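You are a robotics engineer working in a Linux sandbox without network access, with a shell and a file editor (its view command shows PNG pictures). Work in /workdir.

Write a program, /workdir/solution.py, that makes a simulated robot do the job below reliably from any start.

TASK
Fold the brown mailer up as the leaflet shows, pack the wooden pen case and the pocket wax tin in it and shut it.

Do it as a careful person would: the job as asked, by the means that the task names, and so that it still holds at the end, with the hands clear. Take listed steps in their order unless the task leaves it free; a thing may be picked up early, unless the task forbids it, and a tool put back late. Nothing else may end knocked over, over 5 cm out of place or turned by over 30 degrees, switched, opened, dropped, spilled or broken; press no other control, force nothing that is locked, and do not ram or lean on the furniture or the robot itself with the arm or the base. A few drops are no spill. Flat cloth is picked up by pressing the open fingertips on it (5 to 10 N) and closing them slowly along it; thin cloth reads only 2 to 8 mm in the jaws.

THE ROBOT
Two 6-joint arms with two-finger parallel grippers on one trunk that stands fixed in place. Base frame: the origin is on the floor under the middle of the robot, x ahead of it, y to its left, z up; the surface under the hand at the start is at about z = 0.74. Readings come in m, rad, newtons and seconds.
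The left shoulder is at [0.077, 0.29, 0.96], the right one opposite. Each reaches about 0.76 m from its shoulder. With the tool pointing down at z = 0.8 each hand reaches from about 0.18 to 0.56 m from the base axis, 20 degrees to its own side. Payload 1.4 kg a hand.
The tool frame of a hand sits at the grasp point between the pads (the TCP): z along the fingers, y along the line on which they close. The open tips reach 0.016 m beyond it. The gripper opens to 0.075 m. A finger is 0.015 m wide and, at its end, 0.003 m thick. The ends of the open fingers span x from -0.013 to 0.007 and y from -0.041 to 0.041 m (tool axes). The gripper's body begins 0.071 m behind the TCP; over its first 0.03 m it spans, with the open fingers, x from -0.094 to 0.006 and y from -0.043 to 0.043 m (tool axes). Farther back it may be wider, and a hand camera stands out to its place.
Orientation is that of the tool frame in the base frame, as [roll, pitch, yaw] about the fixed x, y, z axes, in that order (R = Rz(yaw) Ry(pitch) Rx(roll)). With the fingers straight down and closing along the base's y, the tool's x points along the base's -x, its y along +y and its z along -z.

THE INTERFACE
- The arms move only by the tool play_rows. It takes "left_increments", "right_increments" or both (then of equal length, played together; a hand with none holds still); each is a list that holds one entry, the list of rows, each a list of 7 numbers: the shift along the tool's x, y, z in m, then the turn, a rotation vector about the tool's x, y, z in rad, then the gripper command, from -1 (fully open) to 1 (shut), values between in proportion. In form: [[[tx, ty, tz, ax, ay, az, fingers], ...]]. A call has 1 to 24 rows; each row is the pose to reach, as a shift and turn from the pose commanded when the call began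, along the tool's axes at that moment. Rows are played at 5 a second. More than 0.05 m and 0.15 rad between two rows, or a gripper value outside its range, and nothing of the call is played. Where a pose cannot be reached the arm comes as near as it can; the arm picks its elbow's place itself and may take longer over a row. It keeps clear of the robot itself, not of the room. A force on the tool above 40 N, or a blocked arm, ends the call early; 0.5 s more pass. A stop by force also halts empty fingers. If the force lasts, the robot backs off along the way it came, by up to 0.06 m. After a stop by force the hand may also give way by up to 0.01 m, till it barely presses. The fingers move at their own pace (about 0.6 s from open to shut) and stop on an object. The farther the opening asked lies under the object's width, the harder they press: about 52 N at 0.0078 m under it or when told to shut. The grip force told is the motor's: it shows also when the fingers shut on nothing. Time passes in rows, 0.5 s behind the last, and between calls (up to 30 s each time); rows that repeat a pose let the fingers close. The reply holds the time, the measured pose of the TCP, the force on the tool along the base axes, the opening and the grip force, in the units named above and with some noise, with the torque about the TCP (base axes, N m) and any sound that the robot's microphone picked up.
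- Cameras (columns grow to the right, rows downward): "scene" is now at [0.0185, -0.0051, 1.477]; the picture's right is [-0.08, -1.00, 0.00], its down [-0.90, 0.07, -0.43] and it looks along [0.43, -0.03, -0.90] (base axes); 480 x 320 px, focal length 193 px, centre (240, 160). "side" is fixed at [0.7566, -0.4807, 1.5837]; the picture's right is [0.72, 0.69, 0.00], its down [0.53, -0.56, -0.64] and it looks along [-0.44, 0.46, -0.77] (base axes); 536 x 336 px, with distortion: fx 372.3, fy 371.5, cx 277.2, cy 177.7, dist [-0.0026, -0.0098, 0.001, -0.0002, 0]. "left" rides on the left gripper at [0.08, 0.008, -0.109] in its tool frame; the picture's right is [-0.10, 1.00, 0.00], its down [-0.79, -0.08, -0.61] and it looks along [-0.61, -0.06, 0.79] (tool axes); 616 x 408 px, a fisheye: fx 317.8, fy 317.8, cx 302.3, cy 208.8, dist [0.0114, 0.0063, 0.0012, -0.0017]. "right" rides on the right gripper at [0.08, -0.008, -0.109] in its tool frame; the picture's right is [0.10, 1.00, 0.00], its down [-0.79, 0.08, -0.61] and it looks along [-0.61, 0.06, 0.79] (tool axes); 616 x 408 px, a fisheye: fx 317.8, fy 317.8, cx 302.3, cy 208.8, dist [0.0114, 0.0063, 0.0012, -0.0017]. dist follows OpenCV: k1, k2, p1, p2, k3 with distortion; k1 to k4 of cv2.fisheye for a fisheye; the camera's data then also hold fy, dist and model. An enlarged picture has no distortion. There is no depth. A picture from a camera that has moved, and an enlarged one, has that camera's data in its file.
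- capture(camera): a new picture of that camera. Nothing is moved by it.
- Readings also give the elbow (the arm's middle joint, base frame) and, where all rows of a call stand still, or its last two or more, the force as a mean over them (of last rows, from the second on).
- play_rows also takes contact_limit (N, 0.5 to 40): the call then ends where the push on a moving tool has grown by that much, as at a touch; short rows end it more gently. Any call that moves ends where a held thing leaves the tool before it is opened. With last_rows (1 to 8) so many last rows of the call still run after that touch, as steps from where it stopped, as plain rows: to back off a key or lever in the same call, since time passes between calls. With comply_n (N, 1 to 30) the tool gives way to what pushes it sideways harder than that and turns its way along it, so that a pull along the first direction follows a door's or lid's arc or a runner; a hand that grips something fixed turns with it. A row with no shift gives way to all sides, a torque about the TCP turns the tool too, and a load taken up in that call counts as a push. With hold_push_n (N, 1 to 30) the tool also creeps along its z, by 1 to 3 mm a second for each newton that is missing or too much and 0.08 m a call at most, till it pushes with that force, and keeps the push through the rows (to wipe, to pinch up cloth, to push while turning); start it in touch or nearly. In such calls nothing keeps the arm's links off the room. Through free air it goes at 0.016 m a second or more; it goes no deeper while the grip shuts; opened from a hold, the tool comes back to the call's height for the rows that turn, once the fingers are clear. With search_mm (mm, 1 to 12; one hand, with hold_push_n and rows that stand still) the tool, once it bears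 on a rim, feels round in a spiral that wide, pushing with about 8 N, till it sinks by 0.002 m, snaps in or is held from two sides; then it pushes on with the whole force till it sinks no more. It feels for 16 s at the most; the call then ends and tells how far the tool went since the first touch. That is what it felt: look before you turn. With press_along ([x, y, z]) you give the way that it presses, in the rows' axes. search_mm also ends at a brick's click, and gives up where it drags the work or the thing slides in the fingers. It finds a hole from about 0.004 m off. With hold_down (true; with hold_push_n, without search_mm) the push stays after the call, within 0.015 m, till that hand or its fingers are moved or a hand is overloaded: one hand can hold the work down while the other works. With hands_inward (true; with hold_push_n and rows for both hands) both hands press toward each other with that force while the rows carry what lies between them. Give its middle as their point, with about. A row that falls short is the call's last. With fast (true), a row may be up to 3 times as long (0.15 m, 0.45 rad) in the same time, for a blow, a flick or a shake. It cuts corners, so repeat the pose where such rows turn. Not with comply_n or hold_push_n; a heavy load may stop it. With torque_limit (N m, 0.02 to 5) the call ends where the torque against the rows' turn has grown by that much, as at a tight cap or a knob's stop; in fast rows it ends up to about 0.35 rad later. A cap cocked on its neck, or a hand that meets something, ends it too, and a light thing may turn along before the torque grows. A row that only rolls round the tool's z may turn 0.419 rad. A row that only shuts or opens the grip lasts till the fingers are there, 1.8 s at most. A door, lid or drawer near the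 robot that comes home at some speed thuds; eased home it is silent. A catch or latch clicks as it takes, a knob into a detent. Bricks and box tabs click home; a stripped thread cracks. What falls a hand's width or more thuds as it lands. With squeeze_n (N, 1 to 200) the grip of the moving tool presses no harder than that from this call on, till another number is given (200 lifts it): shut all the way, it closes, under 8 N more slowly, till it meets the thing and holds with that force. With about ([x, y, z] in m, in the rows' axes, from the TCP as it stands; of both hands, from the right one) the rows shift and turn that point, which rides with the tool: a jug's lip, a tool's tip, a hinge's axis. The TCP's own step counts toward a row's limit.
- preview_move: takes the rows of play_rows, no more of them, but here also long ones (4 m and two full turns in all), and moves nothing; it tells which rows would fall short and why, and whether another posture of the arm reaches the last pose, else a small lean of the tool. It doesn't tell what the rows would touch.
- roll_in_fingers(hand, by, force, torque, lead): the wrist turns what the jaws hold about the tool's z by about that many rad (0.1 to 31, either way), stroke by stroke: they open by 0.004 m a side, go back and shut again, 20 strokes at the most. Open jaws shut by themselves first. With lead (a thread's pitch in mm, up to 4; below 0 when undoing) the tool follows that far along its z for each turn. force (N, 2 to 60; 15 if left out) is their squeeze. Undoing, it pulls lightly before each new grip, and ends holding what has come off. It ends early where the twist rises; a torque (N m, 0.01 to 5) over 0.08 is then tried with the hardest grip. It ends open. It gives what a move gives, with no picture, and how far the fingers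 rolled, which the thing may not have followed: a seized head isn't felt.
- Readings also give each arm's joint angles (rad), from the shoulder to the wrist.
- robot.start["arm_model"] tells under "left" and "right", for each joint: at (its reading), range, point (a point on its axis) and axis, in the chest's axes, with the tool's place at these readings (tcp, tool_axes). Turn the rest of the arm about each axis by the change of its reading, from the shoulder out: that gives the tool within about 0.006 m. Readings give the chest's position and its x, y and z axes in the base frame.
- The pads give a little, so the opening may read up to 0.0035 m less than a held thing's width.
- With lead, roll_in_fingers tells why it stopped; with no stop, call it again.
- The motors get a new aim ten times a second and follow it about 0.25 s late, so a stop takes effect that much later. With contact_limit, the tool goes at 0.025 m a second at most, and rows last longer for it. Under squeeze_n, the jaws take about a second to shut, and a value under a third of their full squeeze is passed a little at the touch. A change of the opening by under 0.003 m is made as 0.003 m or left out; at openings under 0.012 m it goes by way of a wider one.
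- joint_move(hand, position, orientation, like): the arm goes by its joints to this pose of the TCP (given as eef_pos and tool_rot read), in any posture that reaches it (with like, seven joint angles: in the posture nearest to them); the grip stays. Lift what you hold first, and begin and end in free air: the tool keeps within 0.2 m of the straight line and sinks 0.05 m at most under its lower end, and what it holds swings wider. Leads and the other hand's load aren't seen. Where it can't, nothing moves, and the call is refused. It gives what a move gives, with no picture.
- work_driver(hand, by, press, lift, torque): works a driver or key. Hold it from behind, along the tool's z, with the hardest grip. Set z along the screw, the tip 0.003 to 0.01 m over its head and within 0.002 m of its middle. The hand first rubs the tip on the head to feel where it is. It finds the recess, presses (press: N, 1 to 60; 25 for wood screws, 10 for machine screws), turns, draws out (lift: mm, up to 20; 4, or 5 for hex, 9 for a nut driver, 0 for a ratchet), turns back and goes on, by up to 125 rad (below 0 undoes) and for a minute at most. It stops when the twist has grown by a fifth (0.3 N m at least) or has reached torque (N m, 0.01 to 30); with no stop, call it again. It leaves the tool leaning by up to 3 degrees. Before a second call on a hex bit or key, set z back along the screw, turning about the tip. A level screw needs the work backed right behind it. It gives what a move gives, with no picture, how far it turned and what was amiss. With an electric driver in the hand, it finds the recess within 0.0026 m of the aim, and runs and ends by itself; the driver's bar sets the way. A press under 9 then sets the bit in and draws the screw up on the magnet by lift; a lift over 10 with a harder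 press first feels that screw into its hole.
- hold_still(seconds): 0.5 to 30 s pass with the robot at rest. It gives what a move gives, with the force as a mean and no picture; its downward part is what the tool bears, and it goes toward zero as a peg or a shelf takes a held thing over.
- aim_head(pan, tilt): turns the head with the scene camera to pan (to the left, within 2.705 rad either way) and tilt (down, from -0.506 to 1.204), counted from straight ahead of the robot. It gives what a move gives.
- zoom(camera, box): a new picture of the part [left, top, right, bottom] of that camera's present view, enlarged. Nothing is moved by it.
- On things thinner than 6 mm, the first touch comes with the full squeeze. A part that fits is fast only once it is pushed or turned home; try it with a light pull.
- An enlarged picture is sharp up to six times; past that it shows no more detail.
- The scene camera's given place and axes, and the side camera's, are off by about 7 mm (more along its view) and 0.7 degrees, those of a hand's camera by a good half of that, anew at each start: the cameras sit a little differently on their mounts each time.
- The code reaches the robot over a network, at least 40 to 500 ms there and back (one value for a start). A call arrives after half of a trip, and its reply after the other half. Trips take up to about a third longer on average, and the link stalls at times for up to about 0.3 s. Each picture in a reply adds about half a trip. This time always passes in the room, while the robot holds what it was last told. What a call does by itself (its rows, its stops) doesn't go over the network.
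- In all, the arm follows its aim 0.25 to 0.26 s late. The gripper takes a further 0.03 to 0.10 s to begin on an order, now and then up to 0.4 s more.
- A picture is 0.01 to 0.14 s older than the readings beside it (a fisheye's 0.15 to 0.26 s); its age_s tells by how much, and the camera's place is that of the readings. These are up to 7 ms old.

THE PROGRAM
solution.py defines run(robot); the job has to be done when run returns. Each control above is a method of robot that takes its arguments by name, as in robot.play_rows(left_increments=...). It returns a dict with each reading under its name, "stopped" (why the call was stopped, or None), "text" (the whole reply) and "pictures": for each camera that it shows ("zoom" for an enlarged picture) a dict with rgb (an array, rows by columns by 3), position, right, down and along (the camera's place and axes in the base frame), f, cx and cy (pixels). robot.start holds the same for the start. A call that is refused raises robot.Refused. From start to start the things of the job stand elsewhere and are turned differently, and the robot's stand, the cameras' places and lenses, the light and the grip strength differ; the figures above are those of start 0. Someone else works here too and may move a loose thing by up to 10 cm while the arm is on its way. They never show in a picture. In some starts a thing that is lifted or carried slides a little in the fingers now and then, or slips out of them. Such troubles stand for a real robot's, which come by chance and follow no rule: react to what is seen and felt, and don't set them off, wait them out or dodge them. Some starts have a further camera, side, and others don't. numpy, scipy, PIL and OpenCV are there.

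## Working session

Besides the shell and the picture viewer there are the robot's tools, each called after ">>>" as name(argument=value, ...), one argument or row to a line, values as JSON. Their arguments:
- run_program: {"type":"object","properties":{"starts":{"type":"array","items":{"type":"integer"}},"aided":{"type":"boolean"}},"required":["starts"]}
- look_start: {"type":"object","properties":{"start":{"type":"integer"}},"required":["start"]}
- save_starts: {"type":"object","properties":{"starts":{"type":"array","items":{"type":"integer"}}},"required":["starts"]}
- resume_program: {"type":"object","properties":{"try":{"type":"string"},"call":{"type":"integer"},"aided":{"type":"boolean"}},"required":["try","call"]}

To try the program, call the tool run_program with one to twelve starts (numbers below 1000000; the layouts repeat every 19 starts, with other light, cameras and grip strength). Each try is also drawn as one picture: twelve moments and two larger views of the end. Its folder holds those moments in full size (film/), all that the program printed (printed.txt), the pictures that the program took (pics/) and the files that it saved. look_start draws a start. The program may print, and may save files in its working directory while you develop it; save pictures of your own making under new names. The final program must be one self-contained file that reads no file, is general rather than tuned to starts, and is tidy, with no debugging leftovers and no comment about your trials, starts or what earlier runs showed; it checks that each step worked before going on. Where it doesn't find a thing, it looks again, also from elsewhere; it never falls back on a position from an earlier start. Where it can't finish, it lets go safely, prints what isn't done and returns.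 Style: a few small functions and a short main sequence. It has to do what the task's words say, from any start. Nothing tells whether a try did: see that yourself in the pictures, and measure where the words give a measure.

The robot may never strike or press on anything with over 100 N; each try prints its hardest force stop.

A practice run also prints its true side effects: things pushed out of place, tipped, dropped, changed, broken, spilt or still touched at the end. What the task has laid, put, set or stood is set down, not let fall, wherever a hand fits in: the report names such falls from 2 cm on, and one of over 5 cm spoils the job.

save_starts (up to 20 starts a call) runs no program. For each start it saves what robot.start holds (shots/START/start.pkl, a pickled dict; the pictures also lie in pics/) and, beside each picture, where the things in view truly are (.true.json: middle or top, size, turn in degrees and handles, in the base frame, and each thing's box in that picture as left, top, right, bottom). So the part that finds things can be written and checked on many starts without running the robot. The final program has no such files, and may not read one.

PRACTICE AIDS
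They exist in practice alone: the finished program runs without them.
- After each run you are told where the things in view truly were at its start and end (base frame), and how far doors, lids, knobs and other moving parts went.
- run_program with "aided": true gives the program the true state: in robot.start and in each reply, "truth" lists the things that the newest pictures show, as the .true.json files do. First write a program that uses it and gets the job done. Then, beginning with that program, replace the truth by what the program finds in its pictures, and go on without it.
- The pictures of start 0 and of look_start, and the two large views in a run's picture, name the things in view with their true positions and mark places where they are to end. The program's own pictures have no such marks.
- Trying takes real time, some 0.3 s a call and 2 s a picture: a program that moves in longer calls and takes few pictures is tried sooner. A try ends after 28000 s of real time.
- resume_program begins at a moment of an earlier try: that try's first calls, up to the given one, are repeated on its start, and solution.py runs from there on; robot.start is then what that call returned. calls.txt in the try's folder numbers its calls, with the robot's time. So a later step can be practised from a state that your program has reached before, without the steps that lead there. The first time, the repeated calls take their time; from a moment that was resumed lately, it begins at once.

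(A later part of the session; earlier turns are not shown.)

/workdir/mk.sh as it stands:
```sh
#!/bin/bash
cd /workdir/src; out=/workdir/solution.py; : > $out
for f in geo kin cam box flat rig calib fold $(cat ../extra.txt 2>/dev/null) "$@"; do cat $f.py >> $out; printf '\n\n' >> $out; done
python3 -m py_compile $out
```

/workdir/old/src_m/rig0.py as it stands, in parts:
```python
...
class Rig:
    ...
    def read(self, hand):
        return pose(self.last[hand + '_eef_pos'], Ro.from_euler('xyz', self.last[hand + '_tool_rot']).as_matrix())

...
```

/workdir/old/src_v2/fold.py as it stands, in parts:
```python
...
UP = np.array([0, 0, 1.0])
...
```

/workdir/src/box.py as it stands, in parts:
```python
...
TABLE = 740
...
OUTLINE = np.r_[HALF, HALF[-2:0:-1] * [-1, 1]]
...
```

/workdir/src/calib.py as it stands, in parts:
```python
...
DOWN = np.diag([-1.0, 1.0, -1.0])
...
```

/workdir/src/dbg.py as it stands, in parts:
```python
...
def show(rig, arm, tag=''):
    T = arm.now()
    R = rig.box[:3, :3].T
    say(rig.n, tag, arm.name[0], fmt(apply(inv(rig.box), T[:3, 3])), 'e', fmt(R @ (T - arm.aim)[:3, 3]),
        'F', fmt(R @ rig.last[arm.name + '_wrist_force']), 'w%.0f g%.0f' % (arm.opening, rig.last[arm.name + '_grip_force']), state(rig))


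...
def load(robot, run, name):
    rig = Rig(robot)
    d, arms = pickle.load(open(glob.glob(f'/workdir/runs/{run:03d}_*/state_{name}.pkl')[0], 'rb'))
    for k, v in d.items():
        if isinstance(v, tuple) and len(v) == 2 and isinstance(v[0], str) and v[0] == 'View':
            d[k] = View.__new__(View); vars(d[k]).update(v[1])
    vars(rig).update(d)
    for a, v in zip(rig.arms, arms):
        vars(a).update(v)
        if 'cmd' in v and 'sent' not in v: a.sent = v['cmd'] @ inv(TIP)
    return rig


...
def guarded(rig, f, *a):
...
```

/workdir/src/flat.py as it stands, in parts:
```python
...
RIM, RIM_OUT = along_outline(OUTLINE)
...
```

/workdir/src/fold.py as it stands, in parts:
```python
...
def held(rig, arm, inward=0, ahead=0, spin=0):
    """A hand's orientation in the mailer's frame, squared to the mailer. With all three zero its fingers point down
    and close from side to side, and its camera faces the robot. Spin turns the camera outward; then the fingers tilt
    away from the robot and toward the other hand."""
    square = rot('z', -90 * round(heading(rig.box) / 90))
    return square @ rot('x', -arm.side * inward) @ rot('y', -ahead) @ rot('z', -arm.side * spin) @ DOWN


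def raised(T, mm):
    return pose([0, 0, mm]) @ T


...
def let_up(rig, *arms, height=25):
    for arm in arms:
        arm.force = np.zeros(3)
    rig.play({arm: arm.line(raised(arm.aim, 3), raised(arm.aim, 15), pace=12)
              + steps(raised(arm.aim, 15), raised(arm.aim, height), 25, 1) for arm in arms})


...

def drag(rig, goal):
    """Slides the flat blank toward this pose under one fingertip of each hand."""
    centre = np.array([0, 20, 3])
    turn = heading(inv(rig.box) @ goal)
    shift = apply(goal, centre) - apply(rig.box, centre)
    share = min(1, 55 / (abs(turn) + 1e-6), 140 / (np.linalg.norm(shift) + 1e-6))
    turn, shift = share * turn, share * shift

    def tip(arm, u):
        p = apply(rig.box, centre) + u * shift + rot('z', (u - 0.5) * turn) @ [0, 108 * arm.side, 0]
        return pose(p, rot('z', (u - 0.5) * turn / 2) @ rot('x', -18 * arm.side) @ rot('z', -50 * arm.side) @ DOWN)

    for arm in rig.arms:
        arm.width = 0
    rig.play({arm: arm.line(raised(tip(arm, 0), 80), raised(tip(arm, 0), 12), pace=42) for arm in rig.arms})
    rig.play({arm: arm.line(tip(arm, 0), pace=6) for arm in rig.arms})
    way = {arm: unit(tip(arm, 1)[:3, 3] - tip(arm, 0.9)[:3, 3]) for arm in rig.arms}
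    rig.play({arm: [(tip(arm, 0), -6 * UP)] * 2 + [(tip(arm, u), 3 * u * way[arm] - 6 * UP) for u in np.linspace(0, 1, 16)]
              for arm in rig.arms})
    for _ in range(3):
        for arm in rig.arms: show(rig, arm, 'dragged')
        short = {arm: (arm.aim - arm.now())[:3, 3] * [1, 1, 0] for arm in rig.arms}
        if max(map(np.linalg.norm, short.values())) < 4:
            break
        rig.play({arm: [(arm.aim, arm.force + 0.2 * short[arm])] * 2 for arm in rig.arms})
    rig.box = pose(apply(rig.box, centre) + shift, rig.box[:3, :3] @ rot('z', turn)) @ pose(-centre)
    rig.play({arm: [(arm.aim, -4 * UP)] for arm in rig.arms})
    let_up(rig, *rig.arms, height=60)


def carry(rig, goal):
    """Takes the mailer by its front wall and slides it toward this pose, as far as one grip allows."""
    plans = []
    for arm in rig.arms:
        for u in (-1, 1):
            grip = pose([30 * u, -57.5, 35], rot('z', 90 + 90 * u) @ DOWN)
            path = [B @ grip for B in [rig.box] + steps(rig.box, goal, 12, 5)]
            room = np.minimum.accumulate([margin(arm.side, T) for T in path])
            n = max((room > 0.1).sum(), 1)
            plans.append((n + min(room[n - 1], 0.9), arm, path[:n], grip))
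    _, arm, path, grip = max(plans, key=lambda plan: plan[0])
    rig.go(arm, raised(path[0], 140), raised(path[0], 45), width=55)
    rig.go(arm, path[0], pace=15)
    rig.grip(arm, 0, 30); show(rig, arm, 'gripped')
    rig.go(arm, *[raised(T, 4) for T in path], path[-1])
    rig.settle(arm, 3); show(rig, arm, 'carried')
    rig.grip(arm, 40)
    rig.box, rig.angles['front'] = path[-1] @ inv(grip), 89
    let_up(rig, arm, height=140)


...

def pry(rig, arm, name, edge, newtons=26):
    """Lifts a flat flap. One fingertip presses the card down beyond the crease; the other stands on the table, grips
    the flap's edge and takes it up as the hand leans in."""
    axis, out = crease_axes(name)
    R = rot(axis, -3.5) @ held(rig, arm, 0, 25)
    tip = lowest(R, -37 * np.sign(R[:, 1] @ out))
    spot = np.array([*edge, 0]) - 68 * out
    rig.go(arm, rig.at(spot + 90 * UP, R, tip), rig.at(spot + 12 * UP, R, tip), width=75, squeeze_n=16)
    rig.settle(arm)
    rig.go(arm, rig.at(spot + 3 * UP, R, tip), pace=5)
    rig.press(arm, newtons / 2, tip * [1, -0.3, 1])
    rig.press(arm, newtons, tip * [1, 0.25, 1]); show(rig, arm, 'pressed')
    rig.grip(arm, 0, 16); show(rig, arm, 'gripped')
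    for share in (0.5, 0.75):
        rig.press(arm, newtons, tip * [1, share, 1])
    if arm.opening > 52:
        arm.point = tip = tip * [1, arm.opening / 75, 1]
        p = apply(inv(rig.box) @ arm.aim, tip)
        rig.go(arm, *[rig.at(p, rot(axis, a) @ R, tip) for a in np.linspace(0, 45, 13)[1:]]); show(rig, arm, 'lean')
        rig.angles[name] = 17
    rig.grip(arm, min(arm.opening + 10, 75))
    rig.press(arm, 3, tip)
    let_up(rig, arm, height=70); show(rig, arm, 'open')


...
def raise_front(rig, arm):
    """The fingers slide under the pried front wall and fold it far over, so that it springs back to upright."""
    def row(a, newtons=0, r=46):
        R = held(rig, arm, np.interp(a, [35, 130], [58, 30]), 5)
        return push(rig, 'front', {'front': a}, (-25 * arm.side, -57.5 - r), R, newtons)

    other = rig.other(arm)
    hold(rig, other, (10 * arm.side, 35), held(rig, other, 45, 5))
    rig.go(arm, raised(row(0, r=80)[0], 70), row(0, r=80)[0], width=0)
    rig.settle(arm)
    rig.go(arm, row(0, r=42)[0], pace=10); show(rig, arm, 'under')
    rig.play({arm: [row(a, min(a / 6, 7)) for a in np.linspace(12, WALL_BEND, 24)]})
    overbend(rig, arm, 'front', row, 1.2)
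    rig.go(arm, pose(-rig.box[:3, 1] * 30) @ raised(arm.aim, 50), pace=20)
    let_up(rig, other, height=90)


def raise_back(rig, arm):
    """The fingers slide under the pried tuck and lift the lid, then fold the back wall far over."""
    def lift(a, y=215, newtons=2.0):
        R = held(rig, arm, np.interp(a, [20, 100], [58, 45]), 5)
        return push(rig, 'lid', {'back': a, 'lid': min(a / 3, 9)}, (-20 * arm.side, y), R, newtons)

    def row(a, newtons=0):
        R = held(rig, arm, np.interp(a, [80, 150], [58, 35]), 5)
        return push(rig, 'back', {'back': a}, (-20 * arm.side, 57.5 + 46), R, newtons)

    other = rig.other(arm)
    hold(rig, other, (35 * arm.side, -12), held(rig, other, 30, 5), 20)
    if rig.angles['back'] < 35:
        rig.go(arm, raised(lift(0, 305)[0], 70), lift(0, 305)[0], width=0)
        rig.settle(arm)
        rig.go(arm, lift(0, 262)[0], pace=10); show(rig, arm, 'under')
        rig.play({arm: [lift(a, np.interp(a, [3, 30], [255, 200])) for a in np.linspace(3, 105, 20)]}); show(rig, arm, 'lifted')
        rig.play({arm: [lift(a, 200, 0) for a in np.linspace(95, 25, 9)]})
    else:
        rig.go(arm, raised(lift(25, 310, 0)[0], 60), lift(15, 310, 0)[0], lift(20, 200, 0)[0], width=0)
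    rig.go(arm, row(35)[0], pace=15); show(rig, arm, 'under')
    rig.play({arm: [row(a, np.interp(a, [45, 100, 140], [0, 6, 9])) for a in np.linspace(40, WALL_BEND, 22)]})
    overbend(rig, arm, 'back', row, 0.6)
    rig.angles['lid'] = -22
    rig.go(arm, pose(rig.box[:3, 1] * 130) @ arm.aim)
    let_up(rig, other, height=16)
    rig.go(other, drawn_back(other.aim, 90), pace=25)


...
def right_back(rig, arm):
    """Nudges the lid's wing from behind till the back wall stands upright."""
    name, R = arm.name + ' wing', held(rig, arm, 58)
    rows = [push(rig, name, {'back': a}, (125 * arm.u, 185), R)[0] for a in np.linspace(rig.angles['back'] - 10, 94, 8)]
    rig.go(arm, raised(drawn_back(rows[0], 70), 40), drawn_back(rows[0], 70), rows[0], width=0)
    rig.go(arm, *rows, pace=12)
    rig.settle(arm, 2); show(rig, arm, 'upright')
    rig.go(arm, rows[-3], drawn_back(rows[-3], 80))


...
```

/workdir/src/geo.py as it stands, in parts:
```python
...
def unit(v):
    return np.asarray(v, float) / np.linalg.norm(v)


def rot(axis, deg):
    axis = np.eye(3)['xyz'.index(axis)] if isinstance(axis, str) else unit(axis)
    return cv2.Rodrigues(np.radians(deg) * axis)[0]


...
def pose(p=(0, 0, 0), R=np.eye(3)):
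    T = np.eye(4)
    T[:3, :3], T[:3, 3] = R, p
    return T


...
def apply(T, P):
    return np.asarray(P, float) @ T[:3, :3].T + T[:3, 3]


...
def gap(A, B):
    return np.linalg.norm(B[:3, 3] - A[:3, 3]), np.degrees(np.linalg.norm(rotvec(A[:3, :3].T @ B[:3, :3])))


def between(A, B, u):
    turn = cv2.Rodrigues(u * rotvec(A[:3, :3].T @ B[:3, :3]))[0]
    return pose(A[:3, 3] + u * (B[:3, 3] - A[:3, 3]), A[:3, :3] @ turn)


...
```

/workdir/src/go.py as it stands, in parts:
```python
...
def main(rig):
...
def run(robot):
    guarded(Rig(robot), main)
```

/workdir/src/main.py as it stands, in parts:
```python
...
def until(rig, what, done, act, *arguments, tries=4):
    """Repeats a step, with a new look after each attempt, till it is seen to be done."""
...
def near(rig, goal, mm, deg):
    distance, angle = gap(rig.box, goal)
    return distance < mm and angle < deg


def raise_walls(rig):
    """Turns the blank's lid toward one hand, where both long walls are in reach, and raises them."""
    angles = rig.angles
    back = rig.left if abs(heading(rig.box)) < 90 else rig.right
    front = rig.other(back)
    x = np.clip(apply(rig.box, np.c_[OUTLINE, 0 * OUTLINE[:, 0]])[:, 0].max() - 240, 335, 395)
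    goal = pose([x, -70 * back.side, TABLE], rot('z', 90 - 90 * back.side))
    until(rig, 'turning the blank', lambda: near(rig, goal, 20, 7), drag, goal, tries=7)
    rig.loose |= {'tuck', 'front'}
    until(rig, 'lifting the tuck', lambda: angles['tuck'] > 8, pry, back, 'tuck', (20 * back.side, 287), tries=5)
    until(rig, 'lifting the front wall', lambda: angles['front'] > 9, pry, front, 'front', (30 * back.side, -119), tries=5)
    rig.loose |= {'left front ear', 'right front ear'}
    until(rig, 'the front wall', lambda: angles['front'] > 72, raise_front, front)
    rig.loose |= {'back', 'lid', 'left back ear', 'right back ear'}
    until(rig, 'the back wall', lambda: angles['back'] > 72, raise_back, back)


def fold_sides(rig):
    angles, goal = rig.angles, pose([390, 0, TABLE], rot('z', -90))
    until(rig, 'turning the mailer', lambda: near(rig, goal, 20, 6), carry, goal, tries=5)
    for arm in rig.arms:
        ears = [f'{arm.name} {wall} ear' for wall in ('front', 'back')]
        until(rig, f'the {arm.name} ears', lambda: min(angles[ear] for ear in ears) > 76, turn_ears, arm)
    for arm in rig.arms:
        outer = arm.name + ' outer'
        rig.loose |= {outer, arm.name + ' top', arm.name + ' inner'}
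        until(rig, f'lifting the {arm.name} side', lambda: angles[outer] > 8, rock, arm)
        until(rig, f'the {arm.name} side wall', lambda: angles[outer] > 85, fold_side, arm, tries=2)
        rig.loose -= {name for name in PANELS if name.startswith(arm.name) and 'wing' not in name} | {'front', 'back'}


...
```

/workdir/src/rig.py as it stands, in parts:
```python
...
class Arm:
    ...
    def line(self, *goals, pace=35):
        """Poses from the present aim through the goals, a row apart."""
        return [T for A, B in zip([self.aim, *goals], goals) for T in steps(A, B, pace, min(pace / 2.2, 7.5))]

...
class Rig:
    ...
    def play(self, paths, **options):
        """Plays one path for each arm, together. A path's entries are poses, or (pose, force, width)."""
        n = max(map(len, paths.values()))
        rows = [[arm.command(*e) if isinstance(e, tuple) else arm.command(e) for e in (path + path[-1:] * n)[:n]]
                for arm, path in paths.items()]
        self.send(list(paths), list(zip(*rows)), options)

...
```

>>> run_program(
  starts=[2,3,9],
  aided=true,
)

```text
start 2: the program ran to its end; ended at 249 s after 157 calls; force stops 0; side effects: none; picture: runs/060_start2/film.png
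truly, at the start (base frame, m): brown mailer middle [0.32, -0.012, 0.741], turned -112.0 degrees; wooden pen case middle [0.464, -0.359, 0.749], turned -121.0 degrees; brown mailer inside top [0.323, -0.013, 0.743], turned -112.0 degrees; pocket wax tin middle [0.36, 0.274, 0.749], turned -146.0 degrees; brown mailer right back ear middle [0.353, -0.158, 0.741], turned to 0.0 degrees (shut 90.0, open 0.0); brown mailer right lid wing middle [0.439, -0.182, 0.741], turned to 0.0 degrees (shut 90.0, open 0.0); brown mailer right outer wall middle [0.27, -0.134, 0.741], turned to -0.0 degrees (shut 90.0, open 0.0); brown mailer right wall top middle [0.257, -0.165, 0.741], turned to 0.0 degrees (shut 90.0, open 0.0); brown mailer right inner wall middle [0.245, -0.196, 0.741], turned to 0.0 degrees (shut 90.0, open 0.0); brown mailer back wall middle [0.401, -0.045, 0.741], turned to -0.0 degrees (shut 90.0, open 0.0); brown mailer lid middle [0.481, -0.078, 0.741], turned to -0.0 degrees (shut 90.0, open 0.0); brown mailer front wall middle [0.239, 0.021, 0.741], turned to 0.0 degrees (shut 90.0, open 0.0); brown mailer left front ear middle [0.286, 0.135, 0.741], turned to -0.0 degrees (shut 90.0, open 0.0); brown mailer right front ear middle [0.193, -0.093, 0.741], turned to -0.0 degrees (shut 90.0, open 0.0); brown mailer left outer wall middle [0.37, 0.11, 0.741], turned to -0.0 degrees (shut 90.0, open 0.0); brown mailer left wall top middle [0.382, 0.141, 0.741], turned to 0.0 degrees (shut 90.0, open 0.0)
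truly, at the end (base frame, m): brown mailer middle [0.364, 0.069, 0.742], turned -173.0 degrees; wooden pen case middle [0.419, -0.444, 0.749], turned -180.0 degrees; brown mailer inside top [0.364, 0.065, 0.743], turned -173.0 degrees; pocket wax tin middle [0.438, 0.434, 0.749], turned 150.0 degrees; brown mailer tuck flap middle [0.396, -0.186, 0.742], turned to 0.0 degrees (shut 90.0, open 0.0); brown mailer front wall middle [0.353, 0.156, 0.742], turned to 0.0 degrees (shut 90.0, open 0.0); brown mailer right front ear middle [0.231, 0.14, 0.742], turned to 0.0 degrees (shut 90.0, open 0.0); brown mailer left front ear middle [0.475, 0.171, 0.742], turned to 0.0 degrees (shut 90.0, open 0.0); brown mailer right lid wing middle [0.275, -0.119, 0.742], turned to 0.1 degrees (shut 90.0, open 0.0); brown mailer lid middle [0.386, -0.104, 0.741], turned to 0.0 degrees (shut 90.0, open 0.0); brown mailer right outer wall middle [0.233, 0.053, 0.742], turned to 0.0 degrees (shut 90.0, open 0.0); brown mailer right wall top middle [0.2, 0.048, 0.742], turned to -0.0 degrees (shut 90.0, open 0.0); brown mailer left outer wall middle [0.494, 0.086, 0.742], turned to 0.0 degrees (shut 90.0, open 0.0); brown mailer right back ear middle [0.253, -0.032, 0.742], turned to 0.1 degrees (shut 90.0, open 0.0); brown mailer right inner wall middle [0.167, 0.044, 0.742], turned to -0.0 degrees (shut 90.0, open 0.0); brown mailer left lid wing middle [0.497, -0.09, 0.742], turned to 0.1 degrees (shut 90.0, open 0.0)
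truly, parts that move: brown mailer right back ear turns from 90 (shut) to 0 (open) degrees: 0 at the start, 0 to 0.1 on the way, 0.1 at the end; brown mailer right lid wing turns from 90 (shut) to 0 (open) degrees: 0 at the start, 0 to 0.1 on the way, 0.1 at the end; brown mailer right outer wall turns from 90 (shut) to 0 (open) degrees: -0 at the start, -0 to -0 on the way, 0 at the end; brown mailer right wall top turns from 90 (shut) to 0 (open) degrees: 0 at the start, 0 to 0 on the way, -0 at the end; brown mailer right inner wall turns from 90 (shut) to 0 (open) degrees: 0 at the start, 0 to 0 on the way, -0 at the end; brown mailer back wall turns from 90 (shut) to 0 (open) degrees: -0 at the start, -0 to -0 on the way, -0 at the end; brown mailer lid turns from 90 (shut) to 0 (open) degrees: -0 at the start, -0 to -0 on the way, 0 at the end; brown mailer front wall turns from 90 (shut) to 0 (open) degrees: 0 at the start, 0 to 0 on the way, 0 at the end

start 3: the program ran to its end; ended at 217 s after 145 calls; force stops 0; side effects: none; picture: runs/060_start3/film.png
truly, at the start (base frame, m): brown mailer middle [0.28, 0.019, 0.741], turned -116.0 degrees; wooden pen case middle [0.442, -0.284, 0.749], turned 14.0 degrees; brown mailer inside top [0.284, 0.017, 0.743], turned -116.0 degrees; pocket wax tin middle [0.26, 0.337, 0.749], turned -70.0 degrees; brown mailer left inner wall middle [0.366, 0.198, 0.741], turned to 0.0 degrees (shut 90.0, open 0.0); brown mailer left wall top middle [0.352, 0.168, 0.741], turned to 0.0 degrees (shut 90.0, open 0.0); brown mailer right back ear middle [0.304, -0.129, 0.741], turned to 0.0 degrees (shut 90.0, open 0.0); brown mailer left outer wall middle [0.337, 0.138, 0.741], turned to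 -0.0 degrees (shut 90.0, open 0.0); brown mailer right lid wing middle [0.389, -0.158, 0.741], turned to 0.0 degrees (shut 90.0, open 0.0); brown mailer left front ear middle [0.255, 0.168, 0.741], turned to -0.0 degrees (shut 90.0, open 0.0); brown mailer back wall middle [0.359, -0.019, 0.741], turned to -0.0 degrees (shut 90.0, open 0.0); brown mailer right outer wall middle [0.223, -0.099, 0.741], turned to -0.0 degrees (shut 90.0, open 0.0); brown mailer right wall top middle [0.208, -0.13, 0.741], turned to 0.0 degrees (shut 90.0, open 0.0); brown mailer left back ear middle [0.411, 0.092, 0.741], turned to 0.0 degrees (shut 90.0, open 0.0); brown mailer lid middle [0.437, -0.057, 0.741], turned to -0.0 degrees (shut 90.0, open 0.0); brown mailer right inner wall middle [0.193, -0.16, 0.741], turned to 0.0 degrees (shut 90.0, open 0.0)
truly, at the end (base frame, m): brown mailer middle [0.28, 0.019, 0.741], turned -116.0 degrees; wooden pen case middle [0.433, -0.425, 0.749], turned 2.0 degrees; brown mailer inside top [0.284, 0.017, 0.743], turned -116.0 degrees; pocket wax tin middle [0.415, 0.446, 0.749], turned -164.0 degrees; brown mailer left inner wall middle [0.366, 0.198, 0.741], turned to 0.0 degrees (shut 90.0, open 0.0); brown mailer left front ear middle [0.255, 0.168, 0.741], turned to -0.0 degrees (shut 90.0, open 0.0); brown mailer left wall top middle [0.352, 0.168, 0.741], turned to 0.0 degrees (shut 90.0, open 0.0); brown mailer right lid wing middle [0.389, -0.158, 0.741], turned to 0.0 degrees (shut 90.0, open 0.0); brown mailer right inner wall middle [0.193, -0.16, 0.741], turned to 0.0 degrees (shut 90.0, open 0.0); brown mailer right back ear middle [0.304, -0.129, 0.741], turned to 0.0 degrees (shut 90.0, open 0.0); brown mailer left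 outer wall middle [0.337, 0.138, 0.741], turned to -0.0 degrees (shut 90.0, open 0.0); brown mailer right wall top middle [0.208, -0.13, 0.741], turned to 0.0 degrees (shut 90.0, open 0.0); brown mailer right outer wall middle [0.223, -0.099, 0.741], turned to -0.0 degrees (shut 90.0, open 0.0); brown mailer left back ear middle [0.411, 0.092, 0.741], turned to 0.0 degrees (shut 90.0, open 0.0); brown mailer front wall middle [0.201, 0.057, 0.741], turned to 0.0 degrees (shut 90.0, open 0.0); brown mailer lid middle [0.437, -0.057, 0.741], turned to -0.0 degrees (shut 90.0, open 0.0)
truly, parts that move: brown mailer left inner wall turns from 90 (shut) to 0 (open) degrees: 0 at the start, 0 to 0 on the way, 0 at the end; brown mailer left wall top turns from 90 (shut) to 0 (open) degrees: 0 at the start, 0 to 0 on the way, 0 at the end; brown mailer right back ear turns from 90 (shut) to 0 (open) degrees: 0 at the start, 0 to 0 on the way, 0 at the end; brown mailer left outer wall turns from 90 (shut) to 0 (open) degrees: -0 at the start, -0 to -0 on the way, -0 at the end; brown mailer right lid wing turns from 90 (shut) to 0 (open) degrees: 0 at the start, 0 to 0 on the way, 0 at the end; brown mailer left front ear turns from 90 (shut) to 0 (open) degrees: -0 at the start, -0 to -0 on the way, -0 at the end; brown mailer back wall turns from 90 (shut) to 0 (open) degrees: -0 at the start, -0 to -0 on the way, -0 at the end; brown mailer right outer wall turns from 90 (shut) to 0 (open) degrees: -0 at the start, -0 to -0 on the way, -0 at the end

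start 9: the program ran to its end; ended at 297 s after 156 calls; force stops 0; side effects: none; picture: runs/060_start9/film.png
truly, at the start (base frame, m): brown mailer middle [0.466, 0.034, 0.741], turned -60.0 degrees; wooden pen case middle [0.515, -0.293, 0.749], turned 63.0 degrees; brown mailer inside top [0.47, 0.036, 0.743], turned -60.0 degrees; pocket wax tin middle [0.484, 0.287, 0.749], turned -41.0 degrees; brown mailer front wall middle [0.39, -0.01, 0.741], turned to 0.0 degrees (shut 90.0, open 0.0); brown mailer right front ear middle [0.452, -0.116, 0.741], turned to -0.0 degrees (shut 90.0, open 0.0); brown mailer left front ear middle [0.33, 0.097, 0.741], turned to -0.0 degrees (shut 90.0, open 0.0); brown mailer right outer wall middle [0.532, -0.08, 0.741], turned to -0.0 degrees (shut 90.0, open 0.0); brown mailer right wall top middle [0.549, -0.11, 0.741], turned to 0.0 degrees (shut 90.0, open 0.0); brown mailer right inner wall middle [0.565, -0.139, 0.741], turned to 0.0 degrees (shut 90.0, open 0.0); brown mailer left outer wall middle [0.401, 0.148, 0.741], turned to -0.0 degrees (shut 90.0, open 0.0); brown mailer left wall top middle [0.384, 0.177, 0.741], turned to 0.0 degrees (shut 90.0, open 0.0); brown mailer back wall middle [0.543, 0.078, 0.741], turned to -0.0 degrees (shut 90.0, open 0.0); brown mailer right back ear middle [0.603, -0.03, 0.741], turned to 0.0 degrees (shut 90.0, open 0.0); brown mailer left inner wall middle [0.367, 0.206, 0.741], turned to 0.0 degrees (shut 90.0, open 0.0); brown mailer left back ear middle [0.48, 0.183, 0.741], turned to 0.0 degrees (shut 90.0, open 0.0)
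truly, at the end (base frame, m): brown mailer middle [0.393, -0.068, 0.742], turned -9.0 degrees; wooden pen case middle [0.42, -0.434, 0.749], turned 1.0 degrees; brown mailer inside top [0.393, -0.064, 0.743], turned -9.0 degrees; pocket wax tin middle [0.42, 0.442, 0.749], turned -45.0 degrees; brown mailer front wall middle [0.379, -0.154, 0.742], turned to 0.0 degrees (shut 90.0, open 0.0); brown mailer tuck flap middle [0.432, 0.187, 0.742], turned to 0.0 degrees (shut 90.0, open 0.0); brown mailer left front ear middle [0.258, -0.134, 0.742], turned to 0.0 degrees (shut 90.0, open 0.0); brown mailer left lid wing middle [0.309, 0.123, 0.742], turned to 0.1 degrees (shut 90.0, open 0.0); brown mailer right front ear middle [0.501, -0.172, 0.742], turned to 0.0 degrees (shut 90.0, open 0.0); brown mailer lid middle [0.419, 0.105, 0.741], turned to 0.0 degrees (shut 90.0, open 0.0); brown mailer left outer wall middle [0.263, -0.047, 0.742], turned to -0.0 degrees (shut 90.0, open 0.0); brown mailer left wall top middle [0.229, -0.042, 0.742], turned to -0.0 degrees (shut 90.0, open 0.0); brown mailer left back ear middle [0.284, 0.037, 0.742], turned to 0.1 degrees (shut 90.0, open 0.0); brown mailer left inner wall middle [0.196, -0.037, 0.742], turned to -0.0 degrees (shut 90.0, open 0.0); brown mailer right outer wall middle [0.522, -0.088, 0.742], turned to 0.0 degrees (shut 90.0, open 0.0); brown mailer right lid wing middle [0.53, 0.088, 0.742], turned to 0.1 degrees (shut 90.0, open 0.0)
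truly, parts that move: brown mailer front wall turns from 90 (shut) to 0 (open) degrees: 0 at the start, 0 to 0 on the way, 0 at the end; brown mailer right front ear turns from 90 (shut) to 0 (open) degrees: -0 at the start, -0 to -0 on the way, 0 at the end; brown mailer left front ear turns from 90 (shut) to 0 (open) degrees: -0 at the start, -0 to -0 on the way, 0 at the end; brown mailer right outer wall turns from 90 (shut) to 0 (open) degrees: -0 at the start, -0 to 0.1 on the way, 0 at the end; brown mailer right wall top turns from 90 (shut) to 0 (open) degrees: 0 at the start, 0 to 0 on the way, -0 at the end; brown mailer right inner wall turns from 90 (shut) to 0 (open) degrees: 0 at the start, 0 to 0 on the way, -0 at the end; brown mailer left outer wall turns from 90 (shut) to 0 (open) degrees: -0 at the start, -0 to -0 on the way, -0 at the end; brown mailer left wall top turns from 90 (shut) to 0 (open) degrees: 0 at the start, 0 to 0 on the way, -0 at the end
```

```bash
cd /workdir; for d in $(ls -d runs/* | sort -V | tail -3); do echo $d; grep -E '^##|LOOK|TROUBLE|UNFIN|DONE|STOPPED|KEYS|!!|Error|frame|MOVED' $d/out.txt | cut -c1-170; done
```

```text
runs/060_start2
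frame [-3.5  3.9] 1.0442613167603136
42 LOOK  box+0,-0,+0
## setting the pen case aside call 42 t=63
64 LOOK  box+0,+0,+0
66 LOOK  box+0,+0,+0
## setting the tin aside call 66 t=93
87 LOOK  box+0,+0,+0
## turning the blank call 87 t=120
97 LOOK  box+24,-2,+18
## turning the blank call 97 t=138
107 LOOK  box+22,-2,+17
## turning the blank call 107 t=157
117 LOOK  box+17,-4,+12
## turning the blank call 117 t=175
127 LOOK  box+13,-4,+10
## turning the blank call 127 t=194
137 LOOK  box+11,-5,+9
## turning the blank call 137 t=212
147 LOOK  box+12,-4,+9
## turning the blank call 147 t=230
157 LOOK  box+10,-4,+8
UNFINISHED turning the blank
runs/060_start3
frame [-3.4 -7. ] -1.2044274253160487
42 LOOK  box-0,+0,-0
## setting the pen case aside call 42 t=66
65 LOOK  box+0,+0,-0
67 LOOK  box+0,+0,-0
## setting the tin aside call 67 t=97
89 LOOK  box+0,+0,-0
## turning the blank call 89 t=129
90 !! left hand out of reach, approached as far as the arm can: row 11 (row 11: the arm would meet the robot's body; short by 0.014 m and 0.0 rad)
TROUBLE a pose was out of reach
97 LOOK  box+0,+0,-0
## turning the blank call 97 t=142
98 !! left hand out of reach, approached as far as the arm can: row 11 (row 11: the arm would meet the robot's body; short by 0.02 m and 0.0 rad)
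TROUBLE a pose was out of reach
105 LOOK  box+0,+0,-0
## turning the blank call 105 t=154
106 !! left hand out of reach, approached as far as the arm can: row 11 (row 11: the arm would meet the robot's body; short by 0.013 m and 0.0 rad)
TROUBLE a pose was out of reach
113 LOOK  box+0,+0,-0
## turning the blank call 113 t=166
114 !! left hand out of reach, approached as far as the arm can: row 11 (row 11: the arm would meet the robot's body; short by 0.013 m and 0.0 rad)
TROUBLE a pose was out of reach
121 LOOK  box+0,+0,-0
## turning the blank call 121 t=179
122 !! left hand out of reach, approached as far as the arm can: row 11 (row 11: the arm would meet the robot's body; short by 0.015 m and 0.0 rad)
TROUBLE a pose was out of reach
129 LOOK  box+0,+0,-0
## turning the blank call 129 t=191
130 !! left hand out of reach, approached as far as the arm can: row 11 (row 11: the arm would meet the robot's body; short by 0.01 m and 0.0 rad)
TROUBLE a pose was out of reach
137 LOOK  box+0,+0,-0
## turning the blank call 137 t=204
138 !! left hand out of reach, approached as far as the arm can: row 11 (row 11: the arm would meet the robot's body; short by 0.013 m and 0.0 rad)
TROUBLE a pose was out of reach
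145 LOOK  box+0,+0,-0
UNFINISHED turning the blank
runs/060_start9
frame [ 5.3 -4.8] -0.5454146613489743
40 LOOK  box+0,-0,-0
## setting the pen case aside call 40 t=73
62 LOOK  box+0,+0,+0
64 LOOK  box+0,+0,+0
## setting the tin aside call 64 t=110
86 LOOK  box+0,+0,+0
## turning the blank call 86 t=144
96 LOOK  box+21,+26,-26
## turning the blank call 96 t=167
106 LOOK  box+12,+4,-16
## turning the blank call 106 t=188
116 LOOK  box+5,-2,-12
## turning the blank call 116 t=210
126 LOOK  box+4,-2,-11
## turning the blank call 126 t=232
136 LOOK  box+3,-2,-11
## turning the blank call 136 t=253
146 LOOK  box+3,-2,-10
## turning the blank call 146 t=274
156 LOOK  box+2,-2,-10
UNFINISHED turning the blank
```

```bash
cd /workdir; grep -B0 -A7 'turning the blank call \(87\|147\)' runs/060_start2/out.txt | cut -c1-150;  grep -A7 'turning the blank call \(86\|146\)' runs/060_start9/out.txt | cut -c1-150; sed -n 1,16p runs/060_start3/out.txt | cut -c1-150
```

```text
## turning the blank call 87 t=120
90 dragged l -166,24,4 e 0,-15,1 F 1,-7,7 w0 g40  box-60,-6,-35
90 dragged r 43,19,6 e -6,5,3 F -2,4,3 w0 g40  box-60,-6,-35
91 dragged l -169,42,6 e -3,3,3 F 2,-4,0 w0 g40  box-62,-6,-37
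91 dragged r 43,14,5 e -6,0,2 F 0,4,9 w0 g40  box-62,-6,-37
92 dragged l -166,47,5 e -1,8,2 F 0,0,0 w0 g40  box-62,-6,-37
92 dragged r 43,14,5 e -6,0,2 F 1,2,11 w0 g41  box-62,-6,-37
97 LOOK  box+24,-2,+18
--
## turning the blank call 147 t=230
150 dragged l -11,-87,3 e 22,-7,0 F 9,-2,6 w0 g40  box+0,+0,+0
150 dragged r 13,126,6 e -4,-4,3 F -5,0,7 w0 g40  box+0,+0,+0
151 dragged l -65,-79,7 e -32,1,4 F 1,1,-3 w0 g40  box-2,+0,-1
151 dragged r 14,128,5 e -3,-2,2 F -6,-2,11 w0 g40  box-2,+0,-1
152 dragged l -52,-74,4 e -18,5,1 F -5,-1,7 w0 g40  box-2,+0,-1
152 dragged r 14,129,5 e -3,-1,2 F -3,-1,12 w0 g40  box-2,+0,-1
157 LOOK  box+10,-4,+8
## turning the blank call 86 t=144
89 dragged l -68,-81,7 e 12,9,4 F 3,6,5 w0 g37  box+36,-72,+29
89 dragged r 141,-99,4 e 4,-1,1 F -5,-4,7 w0 g42  box+36,-72,+29
90 dragged l -70,-87,5 e 9,3,2 F 2,4,9 w0 g38  box+35,-73,+29
90 dragged r 139,-99,4 e 2,-1,1 F -2,-4,8 w0 g42  box+35,-73,+29
91 dragged l -71,-87,5 e 9,3,2 F 1,4,12 w0 g38  box+36,-74,+29
91 dragged r 138,-98,4 e 2,0,1 F 0,-4,5 w0 g42  box+36,-74,+29
96 LOOK  box+21,+26,-26
--
## turning the blank call 146 t=274
149 dragged l -14,120,6 e 20,-6,3 F 8,1,5 w0 g37  box+0,+0,-0
149 dragged r 9,-85,4 e -11,-2,1 F -7,-3,5 w0 g42  box+0,+0,-0
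150 dragged l -18,120,5 e 16,-6,2 F 7,2,12 w0 g38  box+0,+0,-0
150 dragged r 28,-87,5 e 8,-3,2 F -3,-1,1 w0 g42  box+0,+0,-0
151 dragged l -20,121,4 e 13,-5,1 F 7,2,14 w0 g37  box+0,+0,-0
151 dragged r 28,-83,4 e 8,0,1 F 4,0,4 w0 g42  box+0,+0,-0
156 LOOK  box+2,-2,-10
[ 26.   -8.6   6.4 -17.1  12.3   6.7] [ 5.6 -4.7  1.4] 8 8
[ -8.5  -6.2   9.9  30.9  44.8 -37.5] [-0.7 -1.6 -1.4] 8 8
frame [-3.4 -7. ] -1.2044274253160487
42 LOOK  box-0,+0,-0
pen case 432,-294,740 in box 201,278,0 130
## setting the pen case aside call 42 t=66
51 round r 199,279,10 e -1,-1,0 F 0,0,-4 w75 g0  box+0,+0,-0
52 gripped r 199,278,10 e -1,-2,1 F 0,-1,-1 w36 g28  box+0,+0,-0
54 carried r 338,333,21 e 2,-3,-2 F 0,-5,1 w36 g29  box+0,+0,-0
59 down r 333,334,10 e -3,-2,1 F 1,1,3 w36 g29  box+0,+0,-0
65 LOOK  box+0,+0,-0
pen case 420,-435,740 in box 332,332,0 118
67 LOOK  box+0,+0,-0
tin 263,330,740 in box -277,-157,0 46
## setting the tin aside call 67 t=97
77 round l -282,-158,6 e -2,1,-2 F -1,-3,1 w75 g0  box+0,+0,-0
```

```bash
cd /workdir; python3 - <<'E'
s=open('src/fold.py').read()
a=s.index('def drag'); b=s.index('def carry')
new='''def drag(rig, goal, x_range):
    """Slides the flat blank toward this pose under one fingertip of each hand, set as far apart as they can be."""
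    distance, angle = gap(rig.box, goal)
    end = between(rig.box, goal, min(1, 50 / (angle + 1e-6), 140 / (distance + 1e-6)))
    spots = np.array([(x, y, 3) for x in range(-210, 211, 10) for y in range(-100, 271, 10)
                      if cv2.pointPolygonTest(np.float32(OUTLINE), (x, y), True) > 17])
    tracks = np.array([apply(between(rig.box, end, u), spots) for u in np.linspace(0, 1.06, 16)])
    beyond = abs(tracks[..., 0] - tracks[..., 0].clip(*x_range)).max(0)
    paths = {}
    for arm in rig.arms:
        track = tracks[:, np.argmax(arm.side * tracks[8, :, 1] - 5 * beyond - 0.1 * abs(tracks[8, :, 0] - end[0, 3]))]
        R = rot('x', -8 * arm.side) @ rot('y', -15) @ rot('z', -75 * arm.side) @ DOWN
        paths[arm], arm.width = [pose(p, R) for p in track], 0
    rig.play({arm: arm.line(raised(path[0], 70), raised(path[0], 12), pace=42) for arm, path in paths.items()})
    rig.play({arm: arm.line(path[0], pace=6) for arm, path in paths.items()})
    for arm, path in paths.items():
        pulls = [3.5 * unit((B - A)[:3, 3]) - 7 * UP for A, B in zip(path, path[1:])]
        paths[arm] = [(path[0], -7 * UP)] * 2 + list(zip(path[1:], pulls)) + [(path[-1], pulls[-1]), (path[-1], -7 * UP)]
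    rig.play(paths)
    for arm in rig.arms: show(rig, arm, 'dragged')
    rig.box = end
    let_up(rig, *rig.arms, height=60)


'''
open('src/fold.py','w').write(s[:a]+new+s[b:])
s=open('src/main.py').read()
s=s.replace("""    x = np.clip(apply(rig.box, np.c_[OUTLINE, 0 * OUTLINE[:, 0]])[:, 0].max() - 240, 335, 395)
    goal = pose([x, -70 * back.side, TABLE], rot('z', 90 - 90 * back.side))
    until(rig, 'turning the blank', lambda: near(rig, goal, 20, 7), drag, goal, tries=7)
""","""    x = apply(rig.box, RIM)[:, 0]
    goal = pose([np.clip(x.max() - 240, 335, 395), -70 * back.side, TABLE], rot('z', 90 - 90 * back.side))
    free = max(min(x.min(), 280) + 10, 235), min(x.max() - 60, 500)
    until(rig, 'turning the blank', lambda: near(rig, goal, 20, 7), drag, goal, free, tries=7)
""")
open('src/main.py','w').write(s)
s=open('src/dbg.py').read()
s=s.replace("glob.glob(f'/workdir/runs/{run:03d}_*/state_{name}.pkl')[0]","f'/workdir/runs/{run}/state_{name}.pkl'")
open('src/dbg.py','w').write(s)
E
cat > res.sh <<'E'
#!/bin/bash
# res.sh 060_start2 87 ['stop step'] [extra files]: build a solution that resumes there
cd /workdir; printf "STOP_AT = ('$3',)\ndef run(robot):\n    guarded(load(robot, '$1', $2), main)\n" > src/res.py; ./mk.sh dbg ${AID:-aid} go $4 res
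E
cat > sum.sh <<'E'
#!/bin/bash
# sum.sh n: short summary of the last n runs
cd /workdir; for d in $(ls -d runs/* | sort -V | tail -${1:-1}); do echo "=== $d"; grep -E '^##|LOOK|TROUBLE|UNFIN|DONE|STOPPED|KEYS|!!|Error|File|MOVED' $d/out.txt | grep -v 'left the tool' | sed -E 's/ t=[0-9]+//; s/## (the )?//; s/ call / @/; s/^[0-9]+ LOOK */ ->/; s/[0-9]+ !! heard: //' | tr '\n' ' ' | sed 's/  */ /g' | cut -c1-2600; echo; done
E
chmod +x res.sh sum.sh; ./res.sh 060_start3 89
```

```text
(no output)
```

>>> resume_program(
  try="runs/060_start3",
  call=89,
  aided=true,
)

```text
start 3: the program ran to its end; ended at 263 s after 91 calls; force stops 0; side effects: none; picture: runs/061_start3/film.png
truly, at the start (base frame, m): brown mailer middle [0.28, 0.019, 0.741], turned -116.0 degrees; wooden pen case middle [0.442, -0.284, 0.749], turned 14.0 degrees; brown mailer inside top [0.284, 0.017, 0.743], turned -116.0 degrees; pocket wax tin middle [0.26, 0.337, 0.749], turned -70.0 degrees; brown mailer left inner wall middle [0.366, 0.198, 0.741], turned to 0.0 degrees (shut 90.0, open 0.0); brown mailer left wall top middle [0.352, 0.168, 0.741], turned to 0.0 degrees (shut 90.0, open 0.0); brown mailer right back ear middle [0.304, -0.129, 0.741], turned to 0.0 degrees (shut 90.0, open 0.0); brown mailer left outer wall middle [0.337, 0.138, 0.741], turned to -0.0 degrees (shut 90.0, open 0.0); brown mailer right lid wing middle [0.389, -0.158, 0.741], turned to 0.0 degrees (shut 90.0, open 0.0); brown mailer left front ear middle [0.255, 0.168, 0.741], turned to -0.0 degrees (shut 90.0, open 0.0); brown mailer back wall middle [0.359, -0.019, 0.741], turned to -0.0 degrees (shut 90.0, open 0.0); brown mailer right outer wall middle [0.223, -0.099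, 0.741], turned to -0.0 degrees (shut 90.0, open 0.0); brown mailer right wall top middle [0.208, -0.13, 0.741], turned to 0.0 degrees (shut 90.0, open 0.0); brown mailer left back ear middle [0.411, 0.092, 0.741], turned to 0.0 degrees (shut 90.0, open 0.0); brown mailer lid middle [0.437, -0.057, 0.741], turned to -0.0 degrees (shut 90.0, open 0.0); brown mailer right inner wall middle [0.193, -0.16, 0.741], turned to 0.0 degrees (shut 90.0, open 0.0)
truly, at the end (base frame, m): brown mailer middle [0.326, 0.102, 0.742], turned -176.0 degrees; wooden pen case middle [0.433, -0.425, 0.749], turned 2.0 degrees; brown mailer inside top [0.327, 0.098, 0.743], turned -176.0 degrees; pocket wax tin middle [0.415, 0.446, 0.749], turned -164.0 degrees; brown mailer front wall middle [0.32, 0.19, 0.742], turned to 0.0 degrees (shut 90.0, open 0.0); brown mailer tuck flap middle [0.345, -0.153, 0.75], turned to 19.0 degrees (shut 90.0, open 0.0); brown mailer right front ear middle [0.197, 0.179, 0.742], turned to 0.1 degrees (shut 90.0, open 0.0); brown mailer left front ear middle [0.442, 0.198, 0.742], turned to 0.1 degrees (shut 90.0, open 0.0); brown mailer right lid wing middle [0.227, -0.081, 0.742], turned to 0.1 degrees (shut 90.0, open 0.0); brown mailer lid middle [0.339, -0.072, 0.742], turned to -0.0 degrees (shut 90.0, open 0.0); brown mailer right outer wall middle [0.195, 0.092, 0.742], turned to 0.0 degrees (shut 90.0, open 0.0); brown mailer left outer wall middle [0.457, 0.112, 0.742], turned to 0.0 degrees (shut 90.0, open 0.0); brown mailer right wall top middle [0.161, 0.09, 0.742], turned to -0.0 degrees (shut 90.0, open 0.0); brown mailer left lid wing middle [0.451, -0.064, 0.742], turned to 0.1 degrees (shut 90.0, open 0.0); brown mailer left wall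 top middle [0.491, 0.114, 0.742], turned to 0.0 degrees (shut 90.0, open 0.0); brown mailer right inner wall middle [0.128, 0.087, 0.742], turned to -0.0 degrees (shut 90.0, open 0.0)
truly, parts that move: brown mailer left inner wall turns from 90 (shut) to 0 (open) degrees: 0 at the start, 0 to 0 on the way, 0 at the end; brown mailer left wall top turns from 90 (shut) to 0 (open) degrees: 0 at the start, 0 to 0 on the way, 0 at the end; brown mailer right back ear turns from 90 (shut) to 0 (open) degrees: 0 at the start, 0 to 0 on the way, 0 at the end; brown mailer left outer wall turns from 90 (shut) to 0 (open) degrees: -0 at the start, -0 to -0 on the way, 0 at the end; brown mailer right lid wing turns from 90 (shut) to 0 (open) degrees: 0 at the start, 0 to 0.1 on the way, 0.1 at the end; brown mailer left front ear turns from 90 (shut) to 0 (open) degrees: -0 at the start, -0.1 to 0.1 on the way, 0.1 at the end; brown mailer back wall turns from 90 (shut) to 0 (open) degrees: -0 at the start, -0 to -0 on the way, 0 at the end; brown mailer right outer wall turns from 90 (shut) to 0 (open) degrees: -0 at the start, -0 to -0 on the way, 0 at the end
```

```bash
cd /workdir; ./sum.sh
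```

```text
=== runs/061_start3
 ->box+0,+0,-0 ->box+0,+0,-0 turning the blank @93 ->box+19,+10,+14 turning the blank @99 ->box+6,+1,+4 lifting the tuck @105 ->box+0,+3,-0 lifting the front wall @121 128 !! left hand out of reach, approached as far as the arm can: row 1 (row 1: the arm would meet the robot's body; short by 0.021 m and 0.07 rad) TROUBLE a pose was out of reach 131 !! left hand out of reach, approached as far as the arm can: row 1 (row 1: the arm would meet the robot's body; short by 0.015 m and 0.017 rad) ->box+3,-28,-1 lifting the front wall @133 140 !! left hand out of reach, approached as far as the arm can: row 1 (row 1: the arm would meet the robot's body; short by 0.008 m and 0.035 rad) TROUBLE a pose was out of reach 143 !! left hand out of reach, approached as far as the arm can: row 1 (row 1: the arm would meet the robot's body; short by 0.018 m and 0.017 rad) ->box+0,+0,-0 lifting the front wall @145 152 !! left hand out of reach, approached as far as the arm can: row 1 (row 1: the arm would meet the robot's body; short by 0.025 m and 0.087 rad) TROUBLE a pose was out of reach 155 !! left hand out of reach, approached as far as the arm can: row 1 (row 1: the arm would meet the robot's body; short by 0.016 m and 0.017 rad) ->box+0,+0,-0 lifting the front wall @157 164 !! left hand out of reach, approached as far as the arm can: row 1 (row 1: the arm would meet the robot's body; short by 0.022 m and 0.07 rad) TROUBLE a pose was out of reach 167 !! left hand out of reach, approached as far as the arm can: row 1 (row 1: the arm would meet the robot's body; short by 0.017 m and 0.017 rad) ->box+0,+0,-0 lifting the front wall @169 175 !! left hand out of reach, approached as far as the arm can: row 2 (row 2: the arm would meet the robot's body; short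 by 0.019 m and 0.07 rad) TROUBLE a pose was out of reach 178 !! left hand out of reach, approached as far as the arm can: row 1 (row 1: the arm would meet the robot's body; short by 0.021 m and 0.017 rad) ->box+0,+0,-0 UNFINISHED lifting the front wall 
```

```bash
cd /workdir; python3 - <<'E'
s=open('src/fold.py').read()
s=s.replace('''def pry(rig, arm, name, edge, newtons=26):''','''def along(rig, x):
    """The mailer's X of a spot on a long wall that lies this far beyond the working line, away from the robot."""
    return np.sign(rig.box[0, 0]) * (x + np.clip(385 - rig.box[0, 3], 0, 45))


def pry(rig, arm, name, x, y, newtons=26):''')
s=s.replace("spot = np.array([*edge, 0]) - 68 * out","spot = np.array([along(rig, x), y, 0]) - 68 * out")
s=s.replace("(-25 * arm.side, -57.5 - r)","(along(rig, 25), -57.5 - r)").replace("(10 * arm.side, 35)","(along(rig, -10), 35)")
s=s.replace("(-20 * arm.side, y)","(along(rig, -20), y)").replace("(-20 * arm.side, 57.5 + 46)","(along(rig, -20), 57.5 + 46)").replace("(35 * arm.side, -12)","(along(rig, 35), -12)")
s=s.replace("name, R = arm.name + ' wing', held(rig, arm, 58)","name, R = arm.name + ' wing', held(rig, arm, 58, 0, 50)")
open('src/fold.py','w').write(s)
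s=open('src/main.py').read()
s=s.replace("'tuck', (20 * back.side, 287)","'tuck', 10, 287").replace("'front', (30 * back.side, -119)","'front', 30, -119").replace("240, 335, 395","240, 345, 395")
s=s.replace("near(rig, goal, 20, 7), drag","near(rig, goal, 18, 7), drag").replace("near(rig, goal, 20, 6), carry","near(rig, goal, 14, 6), carry").replace("pose([390, 0, TABLE]","pose([392, 0, TABLE]")
open('src/main.py','w').write(s)
E
./res.sh 061_start3 121
```

```text
(no output)
```

>>> resume_program(
  try="runs/061_start3",
  call=121,
  aided=true,
)

```text
start 3: the program ran to its end; ended at 1054 s after 429 calls; force stops 1, the hardest at 52 N; side effects: none; picture: runs/062_start3/film.png
truly, at the start (base frame, m): brown mailer middle [0.28, 0.019, 0.741], turned -116.0 degrees; wooden pen case middle [0.442, -0.284, 0.749], turned 14.0 degrees; brown mailer inside top [0.284, 0.017, 0.743], turned -116.0 degrees; pocket wax tin middle [0.26, 0.337, 0.749], turned -70.0 degrees; brown mailer left inner wall middle [0.366, 0.198, 0.741], turned to 0.0 degrees (shut 90.0, open 0.0); brown mailer left wall top middle [0.352, 0.168, 0.741], turned to 0.0 degrees (shut 90.0, open 0.0); brown mailer right back ear middle [0.304, -0.129, 0.741], turned to 0.0 degrees (shut 90.0, open 0.0); brown mailer left outer wall middle [0.337, 0.138, 0.741], turned to -0.0 degrees (shut 90.0, open 0.0); brown mailer right lid wing middle [0.389, -0.158, 0.741], turned to 0.0 degrees (shut 90.0, open 0.0); brown mailer left front ear middle [0.255, 0.168, 0.741], turned to -0.0 degrees (shut 90.0, open 0.0); brown mailer back wall middle [0.359, -0.019, 0.741], turned to -0.0 degrees (shut 90.0, open 0.0); brown mailer right outer wall middle [0.223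, -0.099, 0.741], turned to -0.0 degrees (shut 90.0, open 0.0); brown mailer right wall top middle [0.208, -0.13, 0.741], turned to 0.0 degrees (shut 90.0, open 0.0); brown mailer left back ear middle [0.411, 0.092, 0.741], turned to 0.0 degrees (shut 90.0, open 0.0); brown mailer lid middle [0.437, -0.057, 0.741], turned to -0.0 degrees (shut 90.0, open 0.0); brown mailer right inner wall middle [0.193, -0.16, 0.741], turned to 0.0 degrees (shut 90.0, open 0.0)
truly, at the end (base frame, m): brown mailer middle [0.422, 0.008, 0.741], turned -88.0 degrees; wooden pen case middle [0.453, 0.01, 0.752], turned 92.0 degrees; brown mailer inside top [0.426, 0.008, 0.743], turned -88.0 degrees; pocket wax tin middle [0.409, 0.004, 0.76], turned 145.0 degrees; brown mailer right wall top middle [0.425, -0.09, 0.803], turned to 80.5 degrees (shut 90.0, open 0.0); brown mailer left wall top middle [0.419, 0.105, 0.803], turned to 79.7 degrees (shut 90.0, open 0.0); brown mailer right lid wing middle [0.422, -0.079, 0.818], turned to 97.6 degrees (shut 90.0, open 0.0); brown mailer right front ear middle [0.393, -0.091, 0.77], turned to 89.5 degrees (shut 90.0, open 0.0); brown mailer left lid wing middle [0.417, 0.092, 0.818], turned to 103.0 degrees (shut 90.0, open 0.0); brown mailer left front ear middle [0.388, 0.104, 0.77], turned to 89.5 degrees (shut 90.0, open 0.0); brown mailer right outer wall middle [0.425, -0.093, 0.772], turned to 89.6 degrees (shut 90.0, open 0.0); brown mailer left outer wall middle [0.419, 0.109, 0.772], turned to 89.6 degrees (shut 90.0, open 0.0); brown mailer right inner wall middle [0.425, -0.086, 0.774], turned to 98.7 degrees (shut 90.0, open 0.0); brown mailer left inner wall middle [0.42, 0.102, 0.774], turned to 99.5 degrees (shut 90.0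, open 0.0); brown mailer left back ear middle [0.451, 0.106, 0.77], turned to 89.5 degrees (shut 90.0, open 0.0); brown mailer right back ear middle [0.456, -0.089, 0.77], turned to 89.5 degrees (shut 90.0, open 0.0)
truly, parts that move: brown mailer left inner wall turns from 90 (shut) to 0 (open) degrees: 0 at the start, 0 to 105.1 on the way, 99.5 at the end; brown mailer left wall top turns from 90 (shut) to 0 (open) degrees: 0 at the start, 0 to 90.7 on the way, 79.7 at the end; brown mailer right back ear turns from 90 (shut) to 0 (open) degrees: 0 at the start, -21.5 to 151.3 on the way, 89.5 at the end; brown mailer left outer wall turns from 90 (shut) to 0 (open) degrees: -0 at the start, -0 to 90.4 on the way, 89.6 at the end; brown mailer right lid wing turns from 90 (shut) to 0 (open) degrees: 0 at the start, 0 to 172 on the way, 97.6 at the end; brown mailer left front ear turns from 90 (shut) to 0 (open) degrees: -0 at the start, -28.2 to 150.8 on the way, 89.5 at the end; brown mailer back wall turns from 90 (shut) to 0 (open) degrees: -0 at the start, -0.3 to 144.1 on the way, 91.2 at the end; brown mailer right outer wall turns from 90 (shut) to 0 (open) degrees: -0 at the start, -0 to 90.4 on the way, 89.6 at the end
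```

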